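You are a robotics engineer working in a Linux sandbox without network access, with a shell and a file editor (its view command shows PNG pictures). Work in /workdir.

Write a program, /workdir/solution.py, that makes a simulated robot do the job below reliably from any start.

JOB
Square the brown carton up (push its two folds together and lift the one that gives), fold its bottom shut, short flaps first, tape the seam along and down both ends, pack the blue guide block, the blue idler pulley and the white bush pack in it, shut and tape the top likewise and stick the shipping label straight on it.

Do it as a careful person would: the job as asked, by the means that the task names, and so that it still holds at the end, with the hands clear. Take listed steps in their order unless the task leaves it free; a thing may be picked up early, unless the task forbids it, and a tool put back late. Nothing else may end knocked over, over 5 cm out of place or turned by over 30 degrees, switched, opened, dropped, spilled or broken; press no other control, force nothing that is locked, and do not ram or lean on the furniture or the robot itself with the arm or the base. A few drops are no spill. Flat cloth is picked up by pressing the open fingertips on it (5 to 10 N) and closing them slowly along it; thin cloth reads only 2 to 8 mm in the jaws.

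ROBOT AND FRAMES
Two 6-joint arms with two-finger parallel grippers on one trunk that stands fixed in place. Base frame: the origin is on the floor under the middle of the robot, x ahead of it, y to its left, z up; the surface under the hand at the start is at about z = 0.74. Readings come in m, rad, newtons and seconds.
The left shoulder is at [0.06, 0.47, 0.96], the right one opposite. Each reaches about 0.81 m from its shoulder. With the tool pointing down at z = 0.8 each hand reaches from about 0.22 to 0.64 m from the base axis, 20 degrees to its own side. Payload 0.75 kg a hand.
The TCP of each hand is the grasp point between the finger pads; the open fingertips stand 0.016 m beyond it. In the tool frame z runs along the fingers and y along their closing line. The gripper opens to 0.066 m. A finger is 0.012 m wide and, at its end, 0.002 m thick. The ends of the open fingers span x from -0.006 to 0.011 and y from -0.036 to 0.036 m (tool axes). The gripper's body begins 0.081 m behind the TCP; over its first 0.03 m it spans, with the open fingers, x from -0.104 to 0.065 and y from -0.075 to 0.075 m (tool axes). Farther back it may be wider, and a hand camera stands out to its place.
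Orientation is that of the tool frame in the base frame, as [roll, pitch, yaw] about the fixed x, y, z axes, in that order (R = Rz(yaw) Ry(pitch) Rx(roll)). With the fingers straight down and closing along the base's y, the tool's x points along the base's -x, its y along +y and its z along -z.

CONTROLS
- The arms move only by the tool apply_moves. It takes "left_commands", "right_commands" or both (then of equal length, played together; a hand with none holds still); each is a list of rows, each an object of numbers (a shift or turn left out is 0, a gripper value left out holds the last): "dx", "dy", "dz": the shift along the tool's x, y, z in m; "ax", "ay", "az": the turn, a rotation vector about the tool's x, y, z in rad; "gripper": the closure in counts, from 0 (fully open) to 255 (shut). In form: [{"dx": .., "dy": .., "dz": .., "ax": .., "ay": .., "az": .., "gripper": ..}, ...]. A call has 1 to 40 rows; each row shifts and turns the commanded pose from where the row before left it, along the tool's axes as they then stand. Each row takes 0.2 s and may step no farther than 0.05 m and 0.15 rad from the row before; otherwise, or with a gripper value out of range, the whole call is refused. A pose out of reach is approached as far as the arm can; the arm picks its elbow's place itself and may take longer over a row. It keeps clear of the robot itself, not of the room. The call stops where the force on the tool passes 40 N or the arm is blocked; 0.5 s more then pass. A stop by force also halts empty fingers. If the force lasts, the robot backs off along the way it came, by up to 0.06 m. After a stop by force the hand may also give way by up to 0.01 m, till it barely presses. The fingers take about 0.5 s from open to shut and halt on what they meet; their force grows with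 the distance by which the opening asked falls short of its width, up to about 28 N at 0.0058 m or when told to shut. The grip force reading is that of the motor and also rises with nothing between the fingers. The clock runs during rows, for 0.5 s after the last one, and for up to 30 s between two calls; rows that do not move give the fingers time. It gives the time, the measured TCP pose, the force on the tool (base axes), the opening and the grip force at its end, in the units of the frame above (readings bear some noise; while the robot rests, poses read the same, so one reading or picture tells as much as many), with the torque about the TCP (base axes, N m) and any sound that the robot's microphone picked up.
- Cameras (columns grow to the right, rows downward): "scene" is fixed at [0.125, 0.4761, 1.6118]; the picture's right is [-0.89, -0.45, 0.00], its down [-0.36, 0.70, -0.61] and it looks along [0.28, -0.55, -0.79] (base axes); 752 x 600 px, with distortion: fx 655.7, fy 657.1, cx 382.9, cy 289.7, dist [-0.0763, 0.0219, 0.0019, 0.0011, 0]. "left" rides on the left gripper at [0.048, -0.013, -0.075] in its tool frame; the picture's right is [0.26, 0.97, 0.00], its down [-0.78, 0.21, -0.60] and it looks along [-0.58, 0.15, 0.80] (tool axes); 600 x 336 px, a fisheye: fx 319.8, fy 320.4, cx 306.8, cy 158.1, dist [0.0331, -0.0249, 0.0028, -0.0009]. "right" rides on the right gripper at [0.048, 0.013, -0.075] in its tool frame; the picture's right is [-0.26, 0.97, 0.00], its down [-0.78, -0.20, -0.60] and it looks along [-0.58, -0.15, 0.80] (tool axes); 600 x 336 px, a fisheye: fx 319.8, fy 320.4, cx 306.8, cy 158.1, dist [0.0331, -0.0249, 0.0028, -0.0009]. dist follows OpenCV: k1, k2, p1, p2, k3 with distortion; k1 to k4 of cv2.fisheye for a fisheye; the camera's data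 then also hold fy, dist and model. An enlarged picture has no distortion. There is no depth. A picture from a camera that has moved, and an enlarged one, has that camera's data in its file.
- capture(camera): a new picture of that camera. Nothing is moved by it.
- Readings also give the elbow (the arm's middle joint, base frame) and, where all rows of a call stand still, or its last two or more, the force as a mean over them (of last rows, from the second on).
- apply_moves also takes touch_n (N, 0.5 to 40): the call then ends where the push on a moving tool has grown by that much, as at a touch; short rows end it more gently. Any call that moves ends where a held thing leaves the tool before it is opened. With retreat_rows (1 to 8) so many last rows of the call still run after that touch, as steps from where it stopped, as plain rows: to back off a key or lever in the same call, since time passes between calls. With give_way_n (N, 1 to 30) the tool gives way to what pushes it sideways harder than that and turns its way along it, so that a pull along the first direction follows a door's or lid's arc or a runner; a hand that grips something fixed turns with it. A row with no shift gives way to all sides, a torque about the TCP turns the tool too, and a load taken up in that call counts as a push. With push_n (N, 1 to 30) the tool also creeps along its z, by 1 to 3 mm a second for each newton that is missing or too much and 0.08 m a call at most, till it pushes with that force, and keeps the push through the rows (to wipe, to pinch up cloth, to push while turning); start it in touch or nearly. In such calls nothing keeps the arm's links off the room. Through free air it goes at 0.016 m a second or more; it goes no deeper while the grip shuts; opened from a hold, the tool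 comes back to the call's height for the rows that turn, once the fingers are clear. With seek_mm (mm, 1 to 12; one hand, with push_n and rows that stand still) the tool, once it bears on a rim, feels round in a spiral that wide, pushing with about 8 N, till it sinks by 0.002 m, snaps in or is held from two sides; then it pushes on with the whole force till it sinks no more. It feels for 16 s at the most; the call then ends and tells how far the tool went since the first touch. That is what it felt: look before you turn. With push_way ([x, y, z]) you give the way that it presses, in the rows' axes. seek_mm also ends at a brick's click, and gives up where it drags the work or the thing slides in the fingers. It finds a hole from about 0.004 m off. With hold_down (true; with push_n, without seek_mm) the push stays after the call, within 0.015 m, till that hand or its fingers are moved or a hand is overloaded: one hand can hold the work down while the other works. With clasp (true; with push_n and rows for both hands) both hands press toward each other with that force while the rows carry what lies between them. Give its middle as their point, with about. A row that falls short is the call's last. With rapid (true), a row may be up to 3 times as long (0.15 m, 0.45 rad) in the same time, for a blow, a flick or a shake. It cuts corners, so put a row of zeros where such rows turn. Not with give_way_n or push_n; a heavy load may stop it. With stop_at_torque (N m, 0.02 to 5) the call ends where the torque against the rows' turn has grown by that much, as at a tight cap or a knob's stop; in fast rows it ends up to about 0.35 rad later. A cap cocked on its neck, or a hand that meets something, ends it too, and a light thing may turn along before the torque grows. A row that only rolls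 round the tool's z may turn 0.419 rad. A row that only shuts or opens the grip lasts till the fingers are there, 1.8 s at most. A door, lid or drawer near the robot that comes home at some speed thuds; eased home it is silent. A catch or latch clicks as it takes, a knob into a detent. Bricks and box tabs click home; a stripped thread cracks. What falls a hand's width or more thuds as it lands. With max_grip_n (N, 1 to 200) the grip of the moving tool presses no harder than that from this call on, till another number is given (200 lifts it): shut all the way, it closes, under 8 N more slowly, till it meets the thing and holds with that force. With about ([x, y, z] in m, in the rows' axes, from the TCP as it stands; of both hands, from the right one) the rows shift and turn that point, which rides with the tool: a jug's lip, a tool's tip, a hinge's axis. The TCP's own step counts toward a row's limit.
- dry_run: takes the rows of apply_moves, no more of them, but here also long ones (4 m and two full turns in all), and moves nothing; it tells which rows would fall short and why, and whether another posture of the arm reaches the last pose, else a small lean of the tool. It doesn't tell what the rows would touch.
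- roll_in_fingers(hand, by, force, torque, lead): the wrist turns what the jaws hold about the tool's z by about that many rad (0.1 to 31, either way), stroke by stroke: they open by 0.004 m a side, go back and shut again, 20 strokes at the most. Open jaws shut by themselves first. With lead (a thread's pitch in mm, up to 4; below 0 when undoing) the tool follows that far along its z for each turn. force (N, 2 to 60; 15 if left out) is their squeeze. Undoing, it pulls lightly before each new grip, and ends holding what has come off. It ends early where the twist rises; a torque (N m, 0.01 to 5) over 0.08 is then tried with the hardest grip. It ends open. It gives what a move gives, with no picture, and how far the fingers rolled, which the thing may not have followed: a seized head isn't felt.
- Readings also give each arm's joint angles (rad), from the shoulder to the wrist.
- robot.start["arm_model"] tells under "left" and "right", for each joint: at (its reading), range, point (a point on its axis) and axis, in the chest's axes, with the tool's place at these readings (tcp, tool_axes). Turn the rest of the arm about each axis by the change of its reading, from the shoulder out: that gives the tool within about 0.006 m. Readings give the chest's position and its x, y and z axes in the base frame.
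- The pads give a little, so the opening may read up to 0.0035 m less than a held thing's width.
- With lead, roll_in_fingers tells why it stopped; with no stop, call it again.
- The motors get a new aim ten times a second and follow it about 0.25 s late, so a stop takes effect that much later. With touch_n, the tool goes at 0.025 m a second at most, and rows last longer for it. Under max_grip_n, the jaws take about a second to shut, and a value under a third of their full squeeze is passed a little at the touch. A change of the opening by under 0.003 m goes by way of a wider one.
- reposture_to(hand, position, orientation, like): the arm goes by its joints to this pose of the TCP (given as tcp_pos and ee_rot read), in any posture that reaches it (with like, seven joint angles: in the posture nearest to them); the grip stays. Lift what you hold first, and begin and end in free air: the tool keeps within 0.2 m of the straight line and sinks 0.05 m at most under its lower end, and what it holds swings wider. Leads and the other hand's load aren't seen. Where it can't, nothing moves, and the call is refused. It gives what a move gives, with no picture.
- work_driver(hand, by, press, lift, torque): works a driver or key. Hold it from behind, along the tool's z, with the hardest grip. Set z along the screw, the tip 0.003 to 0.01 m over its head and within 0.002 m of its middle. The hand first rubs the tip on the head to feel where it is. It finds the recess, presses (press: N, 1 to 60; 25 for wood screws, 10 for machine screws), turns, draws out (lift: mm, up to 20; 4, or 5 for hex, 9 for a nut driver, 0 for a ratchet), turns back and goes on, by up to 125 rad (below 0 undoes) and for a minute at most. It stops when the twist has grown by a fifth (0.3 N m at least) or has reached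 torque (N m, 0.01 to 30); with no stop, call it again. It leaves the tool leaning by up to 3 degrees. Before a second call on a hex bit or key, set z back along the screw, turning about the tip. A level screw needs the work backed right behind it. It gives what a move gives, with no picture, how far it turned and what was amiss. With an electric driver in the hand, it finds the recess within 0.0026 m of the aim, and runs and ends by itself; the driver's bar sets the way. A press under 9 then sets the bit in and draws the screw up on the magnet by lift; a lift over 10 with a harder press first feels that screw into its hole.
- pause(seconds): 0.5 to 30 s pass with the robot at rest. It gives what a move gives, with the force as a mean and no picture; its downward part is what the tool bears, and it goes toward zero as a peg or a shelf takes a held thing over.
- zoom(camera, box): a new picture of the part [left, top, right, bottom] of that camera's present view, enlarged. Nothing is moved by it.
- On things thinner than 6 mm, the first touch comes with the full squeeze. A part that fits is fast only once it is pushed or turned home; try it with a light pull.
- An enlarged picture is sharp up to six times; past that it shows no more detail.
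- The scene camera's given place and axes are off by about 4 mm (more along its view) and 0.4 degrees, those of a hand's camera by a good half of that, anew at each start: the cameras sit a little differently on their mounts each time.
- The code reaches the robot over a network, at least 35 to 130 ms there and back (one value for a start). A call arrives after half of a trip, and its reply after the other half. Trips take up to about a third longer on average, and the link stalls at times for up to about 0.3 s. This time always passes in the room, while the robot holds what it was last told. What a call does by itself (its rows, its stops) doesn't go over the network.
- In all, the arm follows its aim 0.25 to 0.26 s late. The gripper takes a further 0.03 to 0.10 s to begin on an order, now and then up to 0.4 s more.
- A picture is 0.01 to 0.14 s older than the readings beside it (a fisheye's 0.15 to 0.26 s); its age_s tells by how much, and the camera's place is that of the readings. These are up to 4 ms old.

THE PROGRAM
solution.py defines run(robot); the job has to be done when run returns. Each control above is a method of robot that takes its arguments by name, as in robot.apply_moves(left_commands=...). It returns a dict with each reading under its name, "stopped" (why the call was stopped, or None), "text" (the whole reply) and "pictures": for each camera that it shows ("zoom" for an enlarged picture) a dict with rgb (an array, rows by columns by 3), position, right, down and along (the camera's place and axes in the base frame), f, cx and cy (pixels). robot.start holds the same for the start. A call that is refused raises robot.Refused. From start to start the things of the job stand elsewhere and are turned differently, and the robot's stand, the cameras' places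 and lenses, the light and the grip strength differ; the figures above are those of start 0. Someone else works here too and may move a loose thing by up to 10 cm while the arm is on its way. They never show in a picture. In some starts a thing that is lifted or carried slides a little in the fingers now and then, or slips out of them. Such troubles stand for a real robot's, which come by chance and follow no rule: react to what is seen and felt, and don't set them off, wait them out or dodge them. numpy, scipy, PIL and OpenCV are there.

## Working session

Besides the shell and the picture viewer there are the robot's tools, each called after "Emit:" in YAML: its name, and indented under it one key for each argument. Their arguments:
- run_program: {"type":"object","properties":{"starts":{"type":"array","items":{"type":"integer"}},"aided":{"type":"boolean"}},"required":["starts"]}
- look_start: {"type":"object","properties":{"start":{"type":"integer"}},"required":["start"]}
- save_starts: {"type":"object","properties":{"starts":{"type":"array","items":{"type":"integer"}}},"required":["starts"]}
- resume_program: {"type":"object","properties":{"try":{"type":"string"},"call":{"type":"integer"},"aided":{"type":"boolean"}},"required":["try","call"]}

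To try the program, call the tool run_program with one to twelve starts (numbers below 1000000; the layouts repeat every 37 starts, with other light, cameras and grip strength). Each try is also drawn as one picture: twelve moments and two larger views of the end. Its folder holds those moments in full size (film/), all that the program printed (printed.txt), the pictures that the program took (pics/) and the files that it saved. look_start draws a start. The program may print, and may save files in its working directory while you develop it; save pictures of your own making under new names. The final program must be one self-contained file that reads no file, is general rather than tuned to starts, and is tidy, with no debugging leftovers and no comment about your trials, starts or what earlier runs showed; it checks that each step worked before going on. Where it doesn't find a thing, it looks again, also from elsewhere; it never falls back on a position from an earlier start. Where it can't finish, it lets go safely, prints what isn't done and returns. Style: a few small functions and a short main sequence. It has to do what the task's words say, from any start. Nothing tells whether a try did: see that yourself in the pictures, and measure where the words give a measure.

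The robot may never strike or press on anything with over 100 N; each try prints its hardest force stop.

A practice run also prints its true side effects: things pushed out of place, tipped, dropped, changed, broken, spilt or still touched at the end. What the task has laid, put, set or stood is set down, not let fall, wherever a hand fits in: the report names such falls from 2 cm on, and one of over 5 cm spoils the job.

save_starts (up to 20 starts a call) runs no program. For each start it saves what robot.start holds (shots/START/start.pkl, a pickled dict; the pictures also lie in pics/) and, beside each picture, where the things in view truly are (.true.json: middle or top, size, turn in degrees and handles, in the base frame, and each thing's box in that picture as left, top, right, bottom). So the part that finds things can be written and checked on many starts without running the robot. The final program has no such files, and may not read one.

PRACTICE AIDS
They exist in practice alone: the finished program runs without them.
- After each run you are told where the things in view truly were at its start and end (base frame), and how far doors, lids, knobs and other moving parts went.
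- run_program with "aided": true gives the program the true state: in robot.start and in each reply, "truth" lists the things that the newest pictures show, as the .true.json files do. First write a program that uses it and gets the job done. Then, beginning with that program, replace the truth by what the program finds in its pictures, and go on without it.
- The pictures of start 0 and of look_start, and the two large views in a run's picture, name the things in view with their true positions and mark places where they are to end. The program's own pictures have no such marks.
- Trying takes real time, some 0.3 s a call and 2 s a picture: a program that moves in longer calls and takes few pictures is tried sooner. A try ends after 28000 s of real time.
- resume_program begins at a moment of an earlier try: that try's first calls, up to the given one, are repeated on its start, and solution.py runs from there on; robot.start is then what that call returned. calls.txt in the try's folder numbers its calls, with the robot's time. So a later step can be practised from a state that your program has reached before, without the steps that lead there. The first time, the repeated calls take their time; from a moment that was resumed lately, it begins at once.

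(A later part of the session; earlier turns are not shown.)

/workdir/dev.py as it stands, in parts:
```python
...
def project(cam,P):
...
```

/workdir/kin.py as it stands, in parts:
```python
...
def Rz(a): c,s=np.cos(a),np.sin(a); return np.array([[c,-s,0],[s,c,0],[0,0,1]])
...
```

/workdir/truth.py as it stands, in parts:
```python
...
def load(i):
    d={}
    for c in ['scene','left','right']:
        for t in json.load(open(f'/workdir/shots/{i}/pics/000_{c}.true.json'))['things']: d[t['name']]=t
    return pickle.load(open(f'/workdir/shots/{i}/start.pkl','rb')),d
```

```bash
cd /workdir && cat truth.py && cat tmp/herr.py && cat tmp/herr2.py && cat mont.py v.sh && ls runs | tail -30 && ls runs/050_start0 runs/050_start0/my && cat shots/0/pics/*scene*.true.json | head -c 5000
```

```text
import json,pickle
def load(i):
    d={}
    for c in ['scene','left','right']:
        for t in json.load(open(f'/workdir/shots/{i}/pics/000_{c}.true.json'))['things']: d[t['name']]=t
    return pickle.load(open(f'/workdir/shots/{i}/start.pkl','rb')),d
import sys; sys.path.insert(0,'/workdir')
from dev import *
from scipy.optimize import least_squares
from scipy.ndimage import map_coordinates as mc
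from mont import mont
import itertools
C8=np.array(list(itertools.product((-.5,.5),repeat=3)))
def moved(cam,x,about):
    R=ex(x[3:]); c=dict(cam); c['position']=about+R@(cam['position']-about)+x[:3]
    for k in ('right','down','along'): c[k]=R@cam[k]
    return c
def solids(T):
    o=[]
    for k,col in (('blue guide block',0),('shipping label',1),('white bush pack',2)):
        t=T[k]; o.append((C8*t['size']@Rz(t['yaw']*D).T+t['centre'],col))
    a=np.arange(24)*np.pi/12; o.append((np.vstack([np.c_[.027*np.cos(a),.027*np.sin(a),a*0+z] for z in (-.013,.013)])+T['blue idler pulley']['centre'],0))
    t=T['brown carton']; o.append(((C8*(.40,.271,.008)+(.085,0,.004))@Rz(t['yaw']*D).T+t['centre'],3))
    return o
def sil(P,C,step=.006):
    F=frame(P.mean(0)-C,x=V(.3,.5,.8)); q=(P-C)@F; h=cv2.convexHull((q[:,:2]/q[:,2:]).astype('f4'),returnPoints=False)[:,0]; o=[]
    for a,b in zip(P[h],P[np.roll(h,-1)]):
        n=int(np.linalg.norm(b-a)/step)+1; o+=[(a+(b-a)*(i+.5)/n,unit(b-a)) for i in range(n)]
    return np.array(o)
def fit(im,cam,T,ab,wr):
    I=np.log(cv2.GaussianBlur(im.astype('f4'),(0,0),1)+8); b,g,r=I.transpose(2,0,1)
    Fs=[np.clip((b-r-.15)/.4,0,1),np.clip((b-np.percentile(b,99.5)+.6)/.5,0,1),np.clip((g-r+.25)/.2,0,1)*(g>4.4),np.clip((g-np.median(g[r-b>.3]))/.3+.5,0,1)*(r-b>.25)]
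    dark=cv2.dilate(((abs(r-b)<.15)&(g<4.6)).astype('u1'),np.ones((5,5))).astype('f4')
    S=[(sil(P,cam['position'],.006 if c<3 else .02),c) for P,c in solids(T)]
    E=np.vstack([s for s,c in S]); K=np.concatenate([[c]*len(s) for s,c in S])
    def un(x):
        c=moved(cam,x,ab); u=project(c,E[:,0]); t=project(c,E[:,0]+E[:,1]*.001)-u; t/=np.linalg.norm(t,axis=1)[:,None]; return u,np.c_[t[:,1],-t[:,0]]
    Fs=np.array(Fs); Fb=np.array([cv2.GaussianBlur(f,(0,0),3) for f in Fs])
    at=lambda F,u:mc(F,[K+0*u[...,0],u[...,1],u[...,0]],order=1,mode='nearest')
    u,n=un(np.zeros(6)); G=np.array(list(itertools.product(range(-40,41,3),repeat=2)))[:,None]
    sh=G[np.argmax((at(Fb,u+G-4*n)-at(Fb,u+G+4*n)).sum(1))]
    x=least_squares(lambda x:np.r_[(un(x)[0]-u-sh).ravel()*.1,x[:3]*300,x[3:]*wr],np.zeros(6)).x
    for rad in (14,8,4,3):
        u,n=un(x); s=np.arange(-rad,rad+.1,.25)[:,None,None]; c=at(Fs,u+(s-1.5)*n)-at(Fs,u+(s+1.5)*n); tg=u+s[c.argmax(0),0]*n
        ok=(c.max(0)>.25)&((mc(dark,(tg+3*n).T[::-1],order=0,cval=1)<.5)|(K==1))
        r=least_squares(lambda x:np.r_[((un(x)[0]-tg)*n).sum(1)[ok],x[:3]*50,x[3:]*wr],x,loss='cauchy',x_scale=.01); x=r.x
    for p in un(x)[0]: cv2.circle(im,tuple(p.round().astype(int).tolist()),1,(0,0,255),-1)
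    return x,ok.sum(),np.median(abs(r.fun))
out=[];ims=[]
for s in (0,37,6,7):
    st=pickle.load(open(f'runs/050_start{s}/state.pkl','rb')); T=st[max(st)]['T']
    for f in sorted(glob.glob(f'runs/050_start{s}/my/*.pkl')):
        d=pickle.load(open(f,'rb')); n=f.split('_')[-1][:-4]
        if n=='zoom': continue
        ab=d['meas'][n][0] if n in SIDE else V(.42,0,.76); im=cv2.imread(f[:-3]+'png')
        x,k,e=fit(im,d['cam'],T,ab,2 if n in SIDE else 100); ims.append(im)
        if n in SIDE: out.append((s,n,d['meas'][n],x,k,e))
        if s in (0,37) or n=='scene': print(s,n[0],ab.round(2),(x[:3]*1000).round(),(x[3:]/D).round(1),(d['meas'][n][1].T@x[3:]/D).round(1) if n in SIDE else '',k,e.round(1))
pickle.dump(out,open('tmp/herr.pkl','wb'))
mont(ims[1:25:2],'tmp/a.png',4,.7)
import sys; sys.path.insert(0,'/workdir')
from dev import *
out=pickle.load(open('tmp/herr.pkl','rb'))
def grav(h,q):
    def U(q):
        p,R,e,w=fk(h,q); return .8*(e[2]+.96)/2+.74*(e[2]+w[2])/2+.65*(w+R[:,2]*.09)[2]
    return np.array([(U(q+np.eye(7)[i]*1e-5)-U(q))/1e-5*9.81 for i in ACT])
W=np.r_[1,1,1,.2,.2,.2]
for h in SIDE:
  for ss in ((0,),(37,),(6,),(7,),(0,37,6,7)):
   for mode in ((0,) if len(ss)==1 else (0,1,2,3)):
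    A=[];y=[]
    for s,n,m,x,k,e in out:
        if n==h and s in ss and k>70:
            q=ik(h,m[0],m[1],m[2])[0]; J=jac(h,q); M=[J]
            if mode&1: M.append(J*grav(h,q))
            if mode&2: M.append(np.vstack([m[1],np.zeros((3,3))])); M.append(np.eye(6)[:,:3])
            A.append(np.hstack(M)*W[:,None]); y.append(x*W)
    A=np.vstack(A); y=np.concatenate(y); c=np.linalg.solve(A.T@A+1e-3*np.eye(A.shape[1]),A.T@y); r=(y-A@c).reshape(-1,6)/W
    print(h,ss,mode,(c*1000).round().astype(int),'res',(r[:,:3].std(0)*1000).round(1),(r[:,3:].std(0)/D).round(1))
print()
keys=[(s,h) for s in (0,37,6,7) for h in SIDE]
for mode in (0,1,2,3):
    A=[];y=[]
    for s,h,m,x,k,e in out:
        if k<=70: continue
        q=ik(h,m[0],m[1],m[2])[0]; J=jac(h,q); M=np.zeros((6,8*12+12)); i=keys.index((s,h))*12; g=grav(h,q)
        M[:,i:i+6]=J*.04; M[:3,i+6:i+9]=m[1]*.0025; M[3:,i+9:i+12]=m[1]*.004
        g[5]=J[3:,5]@np.cross(m[1][:,0],-Z)*.1
        if mode&1: M[:,96:102]=J*g*.02
        if mode&2: M[:,102:]=J*np.tanh(g/.02)*.02
        A.append(M*W[:,None]/.002); y.append(x*W/.002)
    A=np.vstack(A); y=np.concatenate(y); H=np.linalg.inv(A.T@A+np.eye(A.shape[1])); c=H@A.T@y; r=(y-A@c).reshape(-1,6)/W*.002
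    print(mode,(c[96:]*20).round(1),(np.diag(H)[96:]**.5*20).round(1),'res',(r[:,:3].std(0)*1000).round(1),(r[:,3:].std(0)/D).round(2))
    if mode==0: print((c[:96].reshape(8,12)*np.repeat([40,2.5,4],[6,3,3])).round())
import sys, cv2, numpy as np
def mont(files, out, cols=2, scale=1.0, gain=1.0):
    ims=[cv2.imread(f) if isinstance(f,str) else f for f in files]
    h=max(i.shape[0] for i in ims); w=max(i.shape[1] for i in ims)
    o=[]
    for f,i in zip(files,ims):
        a=np.zeros((h,w,3),np.uint8); a[:i.shape[0],:i.shape[1]]=i
        if gain!=1: a=(255*(a/255.)**(1/gain)).astype(np.uint8)
        a=cv2.resize(a,None,fx=scale,fy=scale,interpolation=cv2.INTER_AREA)
        if isinstance(f,str): cv2.putText(a,f.split('/')[-1][:-4],(3,14),0,0.45,(0,255,255),1)
        o.append(a)
    while len(o)%cols: o.append(o[0]*0)
    cv2.imwrite(out,np.vstack([np.hstack(o[i:i+cols]) for i in range(0,len(o),cols)]))
if __name__=='__main__':
    mont(sys.argv[4:], sys.argv[1], int(sys.argv[2]), float(sys.argv[3]), 1.4)
#!/bin/bash
# usage: v.sh cols scale [pattern...]  -> montage of the last run's pictures
python3 -c "import cv2,numpy;cv2.imwrite(\"/workdir/tmp/a.png\",numpy.zeros((8,8,3),\"uint8\"))"
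d=$(ls -d /workdir/runs/* | tail -1); c=$1; s=$2; shift; shift
if [ $# -eq 0 ]; then f=$(ls $d/my/*.png | grep -v /000_); else f=""; for p in "$@"; do f="$f $(ls $d/my/$p*.png)"; done; fi
python3 /workdir/mont.py /workdir/tmp/a.png $c $s $f
035_start14
036_start14
037_start14
038_start14
039_start14
040_start14
041_start14
042_start14
043_start14
044_start14
045_start14
046_start14
047_start14
048_start0
048_start1
048_start10
048_start11
048_start2
048_start3
048_start4
048_start5
048_start6
048_start7
048_start8
048_start9
049_start0
050_start0
050_start37
050_start6
050_start7
runs/050_start0:
calls.txt
film
film.png
my
pics
printed.txt
solution.py
state.pkl

runs/050_start0/my:
002_scene.pkl
002_scene.png
003_zoom.pkl
003_zoom.png
004_zoom.pkl
004_zoom.png
005_zoom.pkl
005_zoom.png
006_zoom.pkl
006_zoom.png
008_left.pkl
008_left.png
010_left.pkl
010_left.png
012_left.pkl
012_left.png
014_left.pkl
014_left.png
016_left.pkl
016_left.png
018_left.pkl
018_left.png
020_left.pkl
020_left.png
023_left.pkl
023_left.png
025_left.pkl
025_left.png
027_left.pkl
027_left.png
029_left.pkl
029_left.png
031_left.pkl
031_left.png
035_right.pkl
035_right.png
037_right.pkl
037_right.png
039_right.pkl
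039_right.png
041_right.pkl
041_right.png
043_right.pkl
043_right.png
045_right.pkl
045_right.png
047_right.pkl
047_right.png
049_right.pkl
049_right.png
051_right.pkl
051_right.png
053_right.pkl
053_right.png
055_right.pkl
055_right.png
057_right.pkl
057_right.png
{"time_s": 0.0, "things": [{"name": "brown carton", "centre": [0.42, -0.065, 0.742], "size": [0.24, 0.101, 0.004], "yaw": -90.0, "tilt": 0, "foot_top_z": [0.74, 0.743], "box": [310, 303, 420, 390]}, {"name": "blue guide block", "centre": [0.428, 0.128, 0.754], "size": [0.052, 0.104, 0.028], "yaw": 54.0, "tilt": 0, "foot_top_z": [0.74, 0.768], "box": [279, 369, 342, 450]}, {"name": "brown carton inside", "top": [0.375, -0.065, 0.828], "size": [0.228, 0.158], "yaw": -90.0}, {"name": "blue idler pulley", "centre": [0.288, 0.258, 0.753], "size": [0.054, 0.054, 0.026], "yaw": -99.0, "tilt": 0, "foot_top_z": [0.74, 0.766]}, {"name": "white bush pack", "centre": [0.464, 0.295, 0.755], "size": [0.07, 0.045, 0.03], "yaw": 99.0, "tilt": 0, "foot_top_z": [0.74, 0.77], "box": [193, 465, 248, 531]}, {"name": "shipping label", "centre": [0.535, 0.17, 0.815], "size": [0.076, 0.114, 0.0], "yaw": -90.0, "tilt": 0, "foot_top_z": [0.814, 0.816], "box": [184, 366, 273, 391]}, {"name": "brown carton front bottom flap", "centre": [0.326, -0.065, 0.742], "handles": [[0.291, -0.026, 0.742]], "moves": "turns", "axis": [0.0, 1.0, 0.0], "pivot": [0.369, -0.065, 0.742], "now": 0.0, "shut_open": [90.0, 0.0], "box": [371, 296, 482, 411]}, {"name": "brown carton left bottom flap", "centre": [0.33, -0.03, 0.749], "handles": [[0.295, -0.057, 0.75]], "moves": "turns", "axis": [0.0, -1.0, 0.03], "pivot": [0.373, -0.03, 0.749], "now": 0.0, "shut_open": [90.0, 0.0], "box": [368, 303, 464, 409]}, {"name": "brown carton back bottom flap", "centre":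 [0.326, -0.235, 0.752], "handles": [[0.291, -0.274, 0.752]], "moves": "turns", "axis": [0.0, -1.0, 0.0], "pivot": [0.369, -0.235, 0.752], "now": 0.0, "shut_open": [90.0, 0.0], "box": [419, 209, 518, 322]}, {"name": "label feeder", "centre": [0.561, 0.17, 0.777], "size": [0.12, 0.118, 0.075], "yaw": -90.0, "tilt": 0, "foot_top_z": [0.74, 0.815], "box": [151, 356, 266, 442]}, {"name": "brown carton left wall", "centre": [0.42, -0.03, 0.749], "moves": "turns", "axis": [-1.0, 0.0, 0.0], "pivot": [0.42, -0.115, 0.75], "now": 2.0, "shut_open": [90.0, 0.0], "box": [312, 282, 416, 387]}, {"name": "brown carton back wall", "centre": [0.42, -0.235, 0.752], "moves": "turns", "axis": [-1.0, 0.0, 0.0], "pivot": [0.42, -0.355, 0.75], "now": 178.0, "shut_open": [90.0, 0.0], "box": [362, 201, 474, 304]}, {"name": "brown carton front top flap", "centre": [0.514, -0.065, 0.742], "handles": [[0.549, -0.065, 0.742]], "moves": "turns", "axis": [0.0, -1.0, 0.0], "pivot": [0.471, -0.065, 0.742], "now": 0.0, "shut_open": [90.0, 0.0], "box": [266, 264, 362, 362]}, {"name": "brown carton left top flap", "centre": [0.51, -0.03, 0.749], "handles": [[0.545, -0.03, 0.749]], "moves": "turns", "axis": [0.0, 1.0, -0.03], "pivot": [0.467, -0.03, 0.749], "now": 0.0, "shut_open": [90.0, 0.0], "box": [267, 265, 364, 361]}, {"name": "brown carton back top flap", "centre": [0.514, -0.235, 0.752], "handles": [[0.549, -0.235, 0.752]], "moves": "turns", "axis": [0.0, 1.0, 0.0], "pivot": [0.471, -0.235, 0.752], "now": 0.0, "shut_open": [90.0, 0.0], "box": [319, 178, 418, 280]}, {"name": "red tape gun", "centre": [0.434, -0.486, 0.769], "size": [0.307, 0.125, 0.058], "yaw": 10.0, "tilt": 0, "foot_top_z": [0.74, 0.798], "handles": [[0.345, -0.519, 0.769]], "box": [399, 124, 550, 176]}]}
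```

```bash
cd /workdir && python3 mont.py tmp/a.png 3 0.8 runs/048_start{0,1,2,3,4,5}/my/002_scene.png
```

```text
(no output)
```

View /workdir/tmp/a.png

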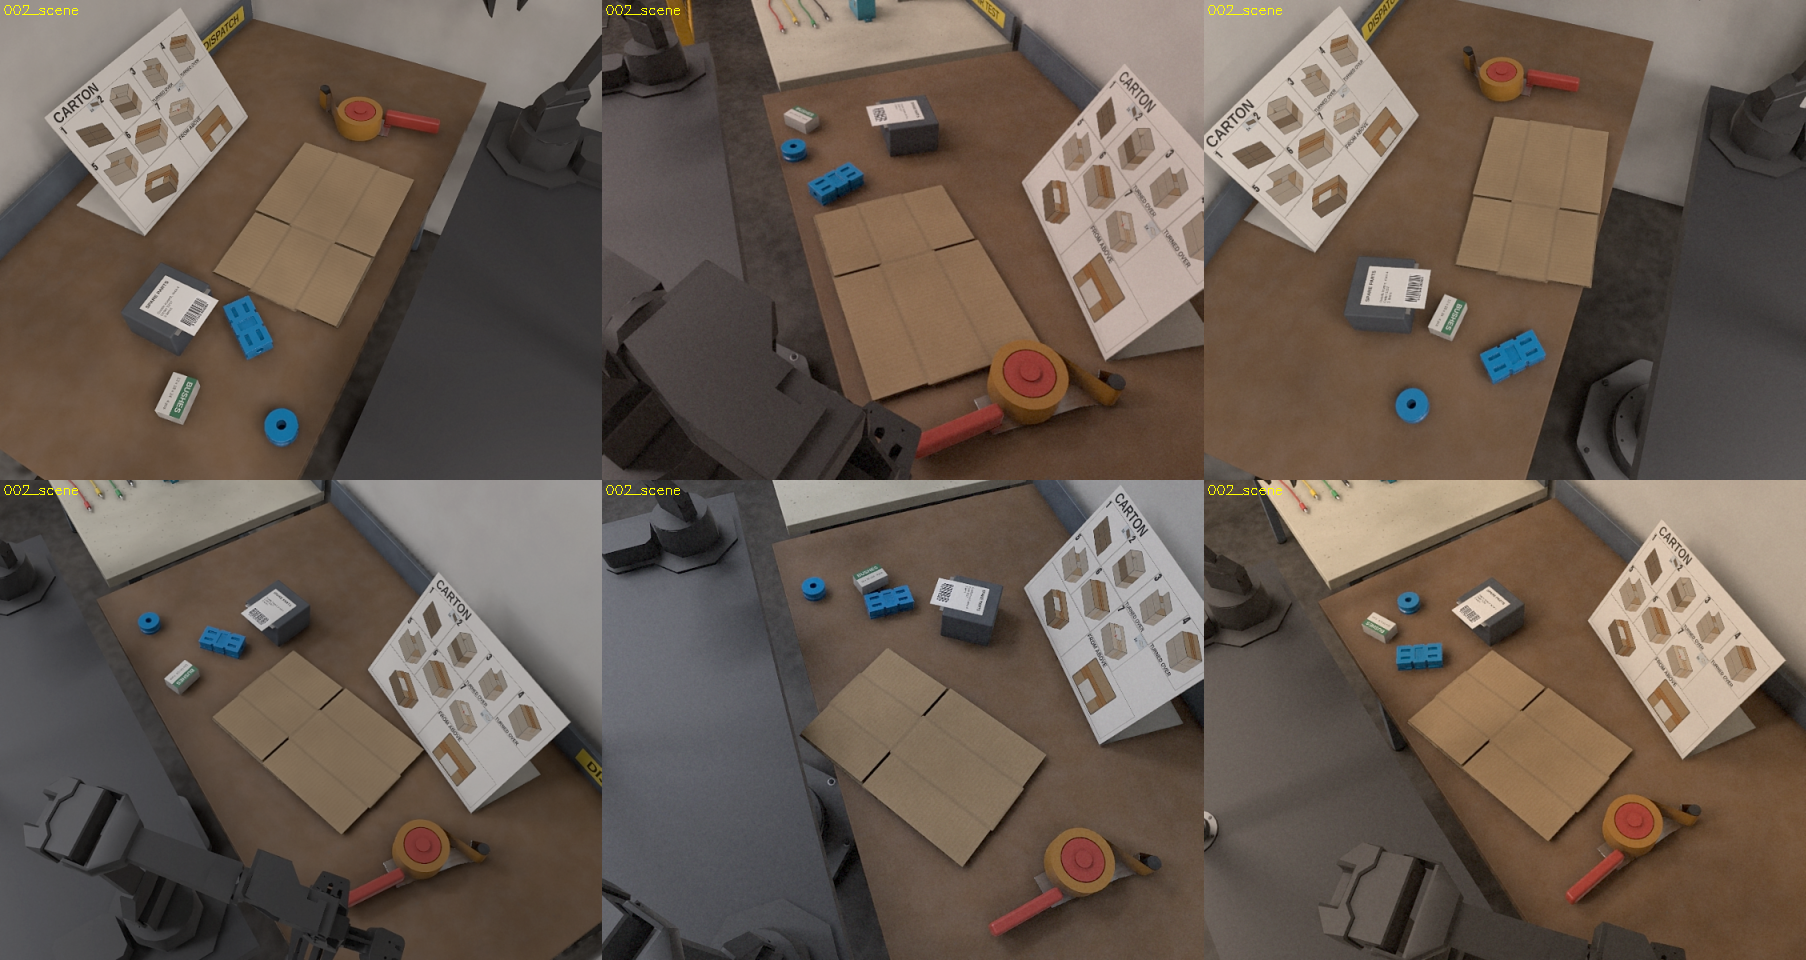

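```bash
cd /workdir && python3 mont.py tmp/a.png 3 0.9 runs/050_start0/my/{008_left,014_left,025_left,035_right,043_right,053_right}.png runs/050_start7/my/{010_left,029_left,039_right}.png; cat runs/050_start0/solution.py; python3 -c "
import pickle
d=pickle.load(open('runs/050_start0/my/008_left.pkl','rb')); print(d['cam']); d=pickle.load(open('runs/050_start0/my/003_zoom.pkl','rb')); print(d['cam'])"; ls runs/047_start14/my runs/036_start14/my runs/023_start14/my
```

```text
import sys; sys.path.insert(0,'/workdir')
from dev import *
def run(robot):
    b=Bot(robot)
    PK={'left':(V(.1,.75,1.03),Rz(1.4)@DOWN),'right':(V(.05,-.75,1.03),Rz(-1.6)@DOWN)}
    b.go(**{n:jpath(b,n,*PK[n]) for n in SIDE}); b.pic()
    for k in ('blue guide block','shipping label','white bush pack'): b.zoom(V(*b.T[k]['centre']),.2)
    b.zoom(V(*b.T['brown carton']['centre']),.35)
    t=np.mean([b.T[k]['centre'] for k in ('blue guide block','shipping label','white bush pack','brown carton')],0)
    rng=np.random.default_rng(1)
    for n,s in SIDE.items():
        i=0
        while i<12:
            a=rng.uniform(-1.15,-.3)*s; r=rng.uniform(.3,.68); p=shoulder(n)+V(r*np.cos(a),r*np.sin(a),rng.uniform(0,.1))
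            R=Rot.align_vectors([unit(t-p)],[V(-.72,.19*s,.66)])[0].as_matrix(); R=ex(unit(t-p)*rng.uniform(-3.2,3.2))@R
            q,d=ik(n,p,R)
            if margin(q)<.2 or d>.58 or q[5]<.3 or abs(q[4])>1.6 or min(x[0][2] for x in jpath(b,n,p,R))<.93 or p[0]>.58: continue
            b.go(**{n:jpath(b,n,p,R,step=.13)}); b.pic(n); i+=1
        b.go(**{n:jpath(b,n,*PK[n])})
{'position': array([0.2721, 0.331 , 1.0939]), 'right': array([-0.7878,  0.2359, -0.5689]), 'down': array([ 0.4986,  0.7866, -0.3643]), 'along': array([ 0.3615, -0.5706, -0.7373]), 'f': 319.8, 'cx': 306.8, 'cy': 158.1, 'fy': 320.4, 'dist': array([ 0.0331, -0.0249,  0.0028, -0.0009]), 'model': 'fisheye', 'age_s': 0.202}
{'position': array([0.125 , 0.4761, 1.6118]), 'right': array([-0.8917, -0.4526,  0.    ]), 'down': array([-0.357 ,  0.7033, -0.6148]), 'along': array([ 0.2783, -0.5482, -0.7887]), 'f': 2878.9, 'cx': 721.8, 'cy': -229.2, 'age_s': 0.02}
runs/023_start14/my:
089_scene.pkl
089_scene.png
092_scene.pkl
092_scene.png

runs/036_start14/my:
122_scene.pkl
122_scene.png
125_scene.pkl
125_scene.png
127_scene.pkl
127_scene.png

runs/047_start14/my:
190_zoom.pkl
190_zoom.png
196_zoom.pkl
196_zoom.png[ WARN:0@0.057] global loadsave.cpp:275 findDecoder imread_('runs/050_start7/my/029_left.png'): can't open/read file: check file path/integrity
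[ WARN:0@0.057] global loadsave.cpp:275 findDecoder imread_('runs/050_start7/my/039_right.png'): can't open/read file: check file path/integrity
Traceback (most recent call last):
  File "/workdir/mont.py", line 15, in <module>
    mont(sys.argv[4:], sys.argv[1], int(sys.argv[2]), float(sys.argv[3]), 1.4)
    ~~~~^^^^^^^^^^^^^^^^^^^^^^^^^^^^^^^^^^^^^^^^^^^^^^^^^^^^^^^^^^^^^^^^^^^^^^
  File "/workdir/mont.py", line 4, in mont
    h=max(i.shape[0] for i in ims); w=max(i.shape[1] for i in ims)
  File "/workdir/mont.py", line 4, in <genexpr>
    h=max(i.shape[0] for i in ims); w=max(i.shape[1] for i in ims)
          ^^^^^^^
AttributeError: 'NoneType' object has no attribute 'shape'
```

View /workdir/tmp/a.png

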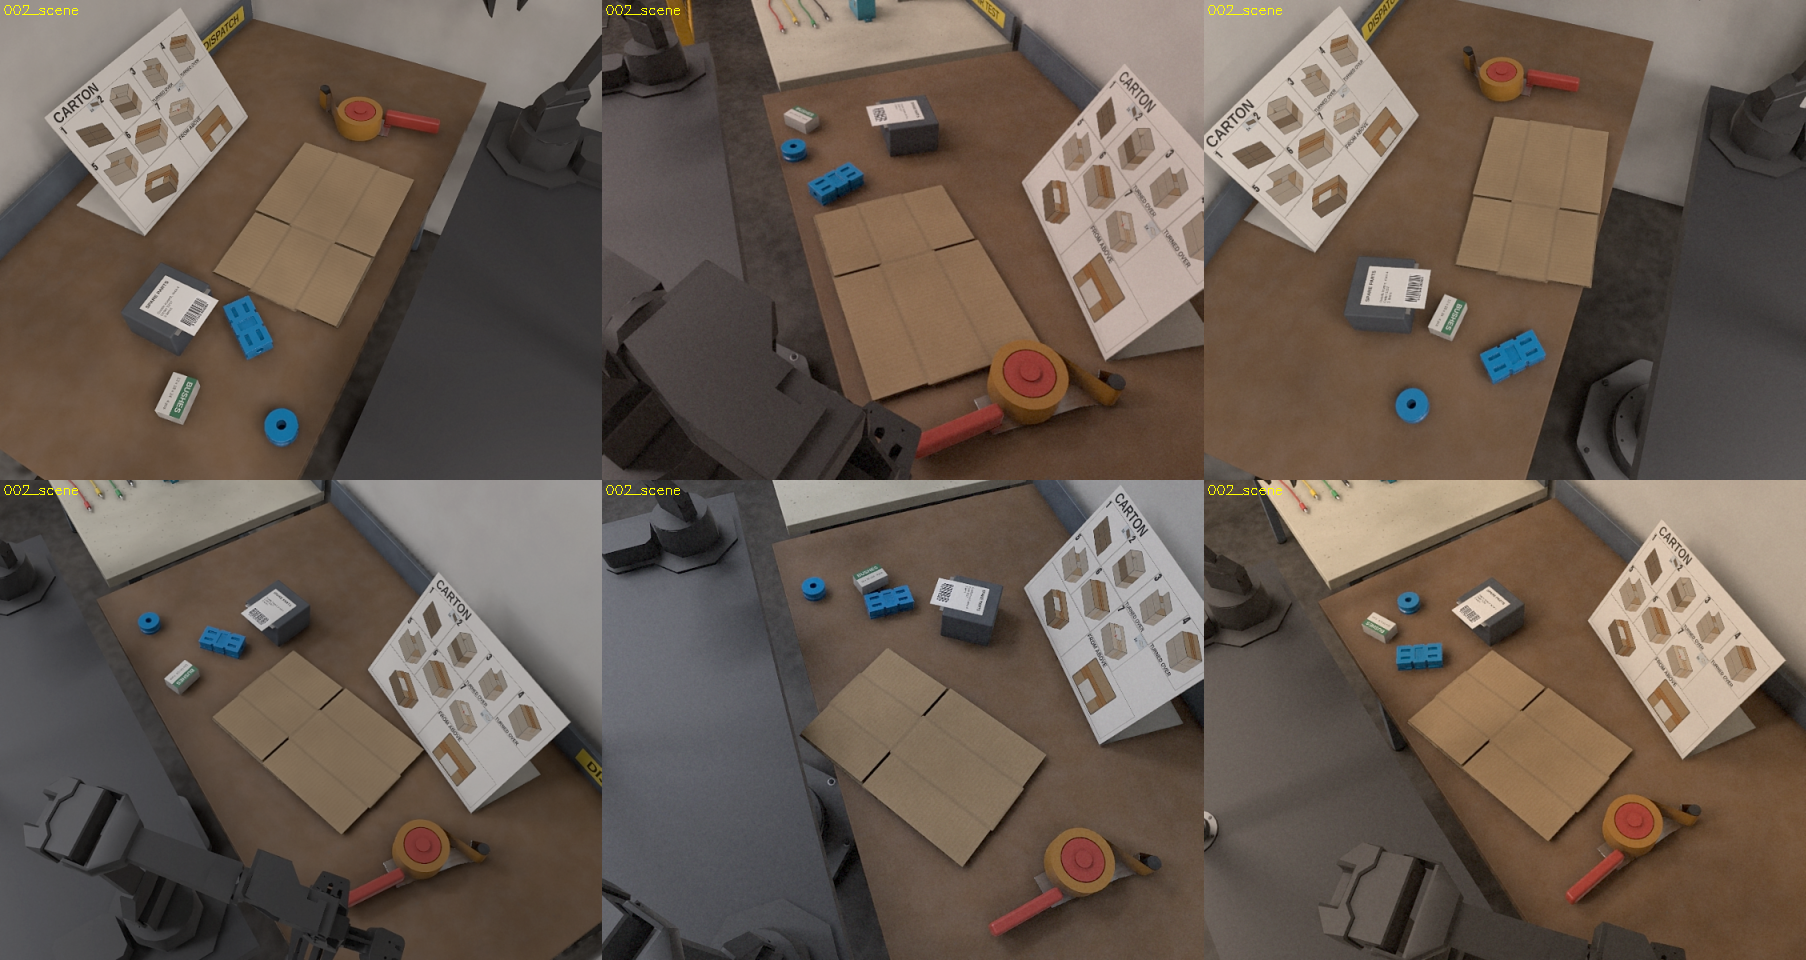

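```bash
cd /workdir && python3 mont.py tmp/a.png 3 0.9 runs/050_start0/my/{008_left,014_left,025_left,035_right,043_right,053_right}.png $(ls runs/050_start7/my/*t.png | sed -n '2p;10p;16p')
```

```text
(no output)
```

View /workdir/tmp/a.png

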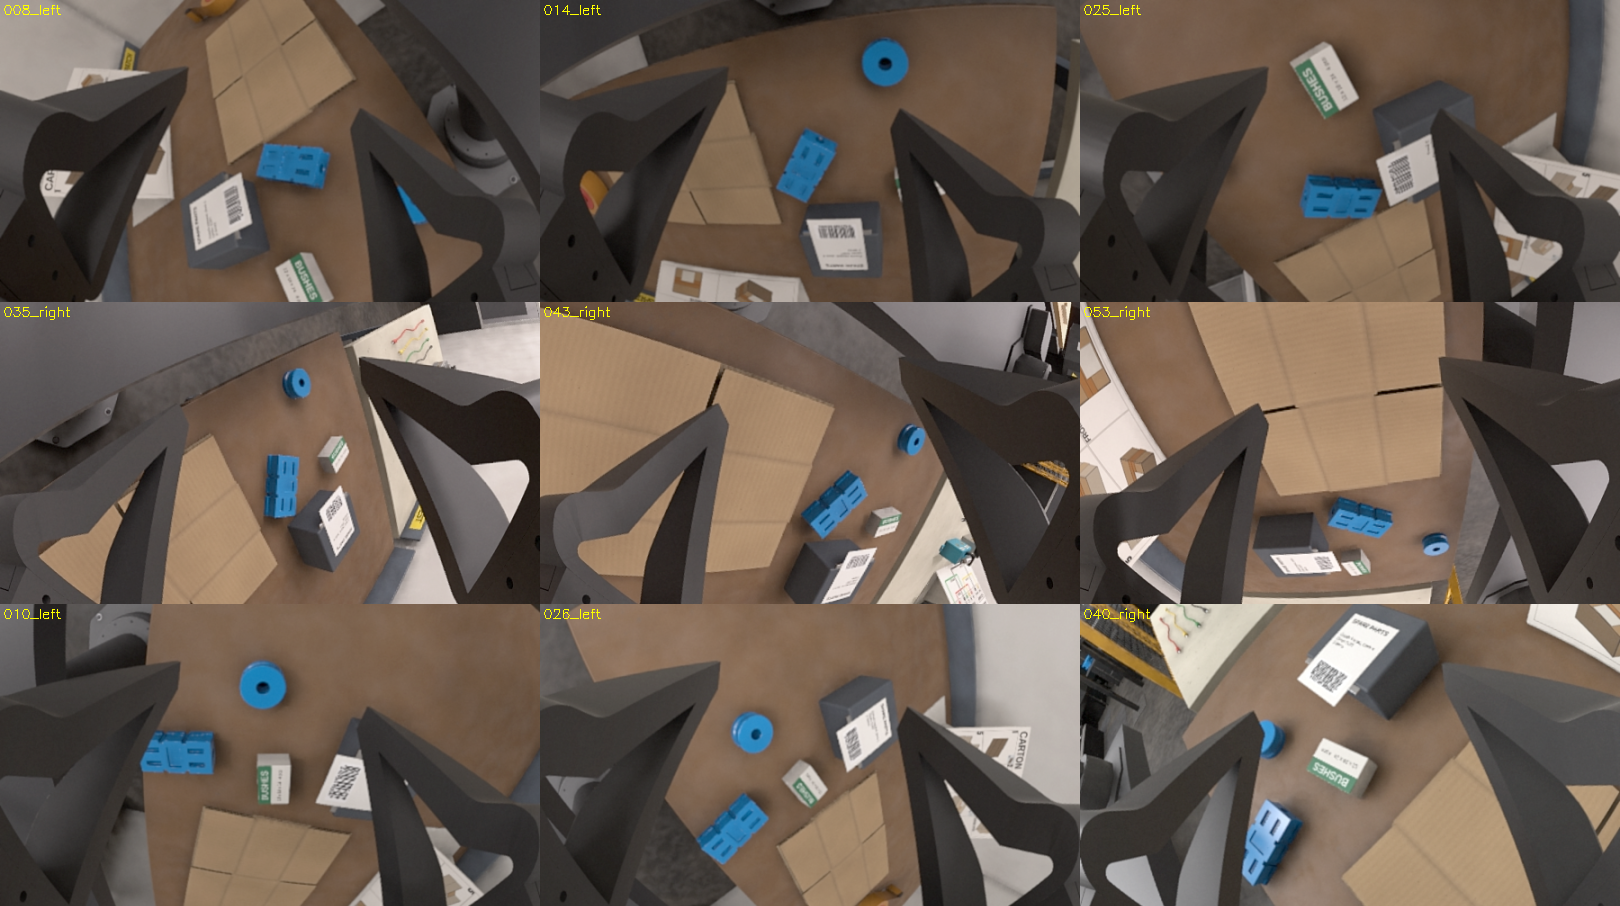

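```bash
cd /workdir && cat > tmp/cast.py <<'E'
import sys; sys.path.insert(0,'/workdir')
from dev import *
from truth import load
from scipy.ndimage import map_coordinates as mc
def tones(rgb):
    r,g,b=np.log(cv2.GaussianBlur(rgb.astype('f4'),(0,0),1.5)+4).transpose(2,0,1); return g,r-b,2*g-r-b
for i in range(37):
    st,T=load(i); o=f'{i:2d} {st["pictures"]["scene"]["position"].round(2)} f{st["pictures"]["scene"]["f"]:.0f}'
    G=np.array([(x,y,.74) for x in np.arange(.33,.6,.005) for y in np.arange(-.7,.38,.005)])
    t=T['brown carton']; q=(G-t['centre'])@Rz(t['yaw']*D)-(.085,0,0); ins=(abs(q[:,0])<.18)&(abs(q[:,1])<.11); out=(abs(q[:,0])>.24)|(abs(q[:,1])>.17)
    for c in ('scene','left','right'):
        p=st['pictures'][c]; g,w,y=tones(p['rgb']); u=project(p,G).T[::-1]
        s=lambda a:mc(a,u,order=0,cval=np.nan)
        G_,W,Yl=s(g),s(w),s(y); ok=(W>np.nanpercentile(W,80)-.22)&(W<np.nanpercentile(W,80)+.15)
        m=lambda a,k:np.median(a[k]) if k.sum()>20 else np.nan
        o+=f' | w{m(W,ok&out):.2f} {m(W,ok&ins)-m(W,ok&out):+.2f} y{m(Yl,ok&out):+.2f} {m(Yl,ok&ins)-m(Yl,ok&out):+.3f} est{np.percentile(Yl[ok],25)-m(Yl,ok&out):+.3f}'
    if i%2==0 or 1: print(o)
E
python3 tmp/cast.py 2>&1; python3 mont.py tmp/a.png 4 0.55 runs/050_start{0,6}/my/00{3,4,5,6}_zoom.png runs/023_start14/my/092_scene.png runs/036_start14/my/12{2,7}_scene.png runs/047_start14/my/196_zoom.png
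```

```text
 0 [0.12 0.48 1.61] f656 | w0.65 -0.05 y+0.00 +0.080 est+0.004 | w0.63 -0.02 y-0.01 +0.086 est-0.001 | w0.62 -0.02 y-0.04 +0.095 est+0.004
 1 [ 0.26 -0.77  1.45] f644 | w0.69 -0.00 y-0.07 +0.097 est+0.002 | w0.53 -0.01 y-0.00 +0.085 est-0.006 | w0.67 -0.02 y-0.02 +0.089 est+0.003
 2 [0.32 0.4  1.64] f633 | w0.66 -0.03 y-0.01 +0.088 est-0.001 | w0.66 -0.02 y-0.01 +0.088 est-0.006 | w0.67 -0.03 y-0.03 +0.097 est+0.003
 3 [ 0.14 -0.82  1.95] f762 | w0.51 -0.00 y-0.02 +0.103 est-0.002 | w0.55 -0.01 y-0.05 +0.089 est-0.006 | w0.57 -0.03 y-0.03 +0.095 est-0.000
 4 [ 0.25 -0.52  1.63] f612 | w0.46 -0.00 y-0.04 +0.101 est-0.002 | w0.45 +0.00 y-0.04 +0.097 est-0.005 | w0.44 -0.02 y-0.04 +0.091 est-0.001
 5 [ 0.05 -0.65  1.87] f762 | w0.84 -0.05 y+0.03 +0.080 est-0.001 | w0.69 -0.01 y+0.04 +0.085 est-0.000 | w0.71 -0.03 y+0.05 +0.084 est+0.005
 6 [ 0.33 -0.74  1.54] f613 | w0.58 +0.01 y-0.05 +0.104 est+0.002 | w0.54 -0.00 y-0.03 +0.089 est-0.005 | w0.54 -0.02 y-0.04 +0.102 est+0.007
 7 [0.19 0.57 1.35] f673 | w0.69 -0.05 y+0.00 +0.082 est-0.004 | w0.59 -0.01 y-0.01 +0.088 est-0.004 | w0.56 -0.02 y+0.01 +0.092 est+0.004
 8 [ 0.1  -0.67  1.4 ] f653 | w0.74 -0.03 y+0.03 +0.085 est+0.003 | w0.63 -0.02 y+0.04 +0.085 est-0.002 | w0.71 -0.02 y+0.03 +0.089 est+0.004
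 9 [ 0.29 -0.67  1.62] f653 | w0.52 -0.00 y-0.00 +0.100 est+0.000 | w0.58 -0.01 y+0.01 +0.088 est-0.003 | w0.53 -0.02 y+0.00 +0.094 est+0.007
10 [ 0.38 -0.69  1.49] f604 | w0.55 +0.03 y-0.08 +0.114 est-0.000 | w0.52 -0.00 y-0.04 +0.092 est-0.001 | w0.52 -0.01 y-0.05 +0.100 est+0.002
11 [ 0.12 -0.74  1.48] f705 | w0.57 -0.02 y+0.00 +0.093 est+0.004 | w0.47 -0.00 y+0.01 +0.088 est-0.005 | w0.57 -0.03 y-0.01 +0.093 est+0.013
12 [ 0.08 -0.65  1.54] f727 | w0.61 -0.05 y-0.01 +0.093 est+0.003 | w0.61 -0.01 y-0.03 +0.086 est-0.004 | w0.58 -0.00 y-0.03 +0.088 est+0.004
13 [ 0.34 -0.65  1.58] f645 | w0.53 +0.02 y-0.01 +0.102 est+0.001 | w0.60 -0.01 y-0.00 +0.085 est-0.006 | w0.59 -0.02 y-0.00 +0.087 est-0.004
14 [0.09 0.44 1.61] f586 | w0.74 -0.05 y-0.00 +0.078 est+0.002 | w0.77 -0.02 y-0.00 +0.083 est-0.002 | w0.68 -0.02 y+0.02 +0.082 est+0.002
15 [ 0.37 -0.59  1.61] f614 | w0.65 +0.01 y-0.03 +0.104 est+0.000 | w0.52 -0.01 y+0.05 +0.090 est-0.003 | w0.58 -0.02 y-0.01 +0.098 est+0.003
16 [ 0.3  -0.64  1.54] f613 | w0.61 +0.01 y+0.02 +0.098 est+0.002 | w0.67 -0.03 y+0.03 +0.081 est-0.001 | w0.64 -0.02 y+0.05 +0.088 est+0.003
17 [0.25 0.49 1.53] f643 | w0.52 -0.04 y-0.00 +0.085 est-0.002 | w0.57 -0.02 y-0.06 +0.084 est-0.004 | w0.52 -0.01 y-0.01 +0.095 est+0.008
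18 [ 0.28 -0.72  1.49] f616 | w0.60 -0.01 y-0.00 +0.096 est+0.001 | w0.72 -0.02 y-0.00 +0.085 est-0.004 | w0.69 -0.02 y+0.00 +0.092 est+0.005
19 [-0.15  0.45  1.49] f716 | w0.57 -0.04 y-0.03 +0.083 est-0.000 | w0.49 -0.01 y-0.03 +0.087 est-0.002 | w0.50 -0.02 y-0.03 +0.094 est+0.008
20 [ 0.25 -0.65  1.65] f614 | w0.60 -0.01 y+0.01 +0.096 est-0.004 | w0.50 +0.00 y+0.02 +0.088 est-0.004 | w0.69 -0.04 y-0.00 +0.087 est-0.001
Traceback (most recent call last):
  File "/workdir/tmp/cast.py", line 10, in <module>
    t=T['brown carton']; q=(G-t['centre'])@Rz(t['yaw']*D)-(.085,0,0); ins=(abs(q[:,0])<.18)&(abs(q[:,1])<.11); out=(abs(q[:,0])>.24)|(abs(q[:,1])>.17)
      ~^^^^^^^^^^^^^^^^
KeyError: 'brown carton'
```

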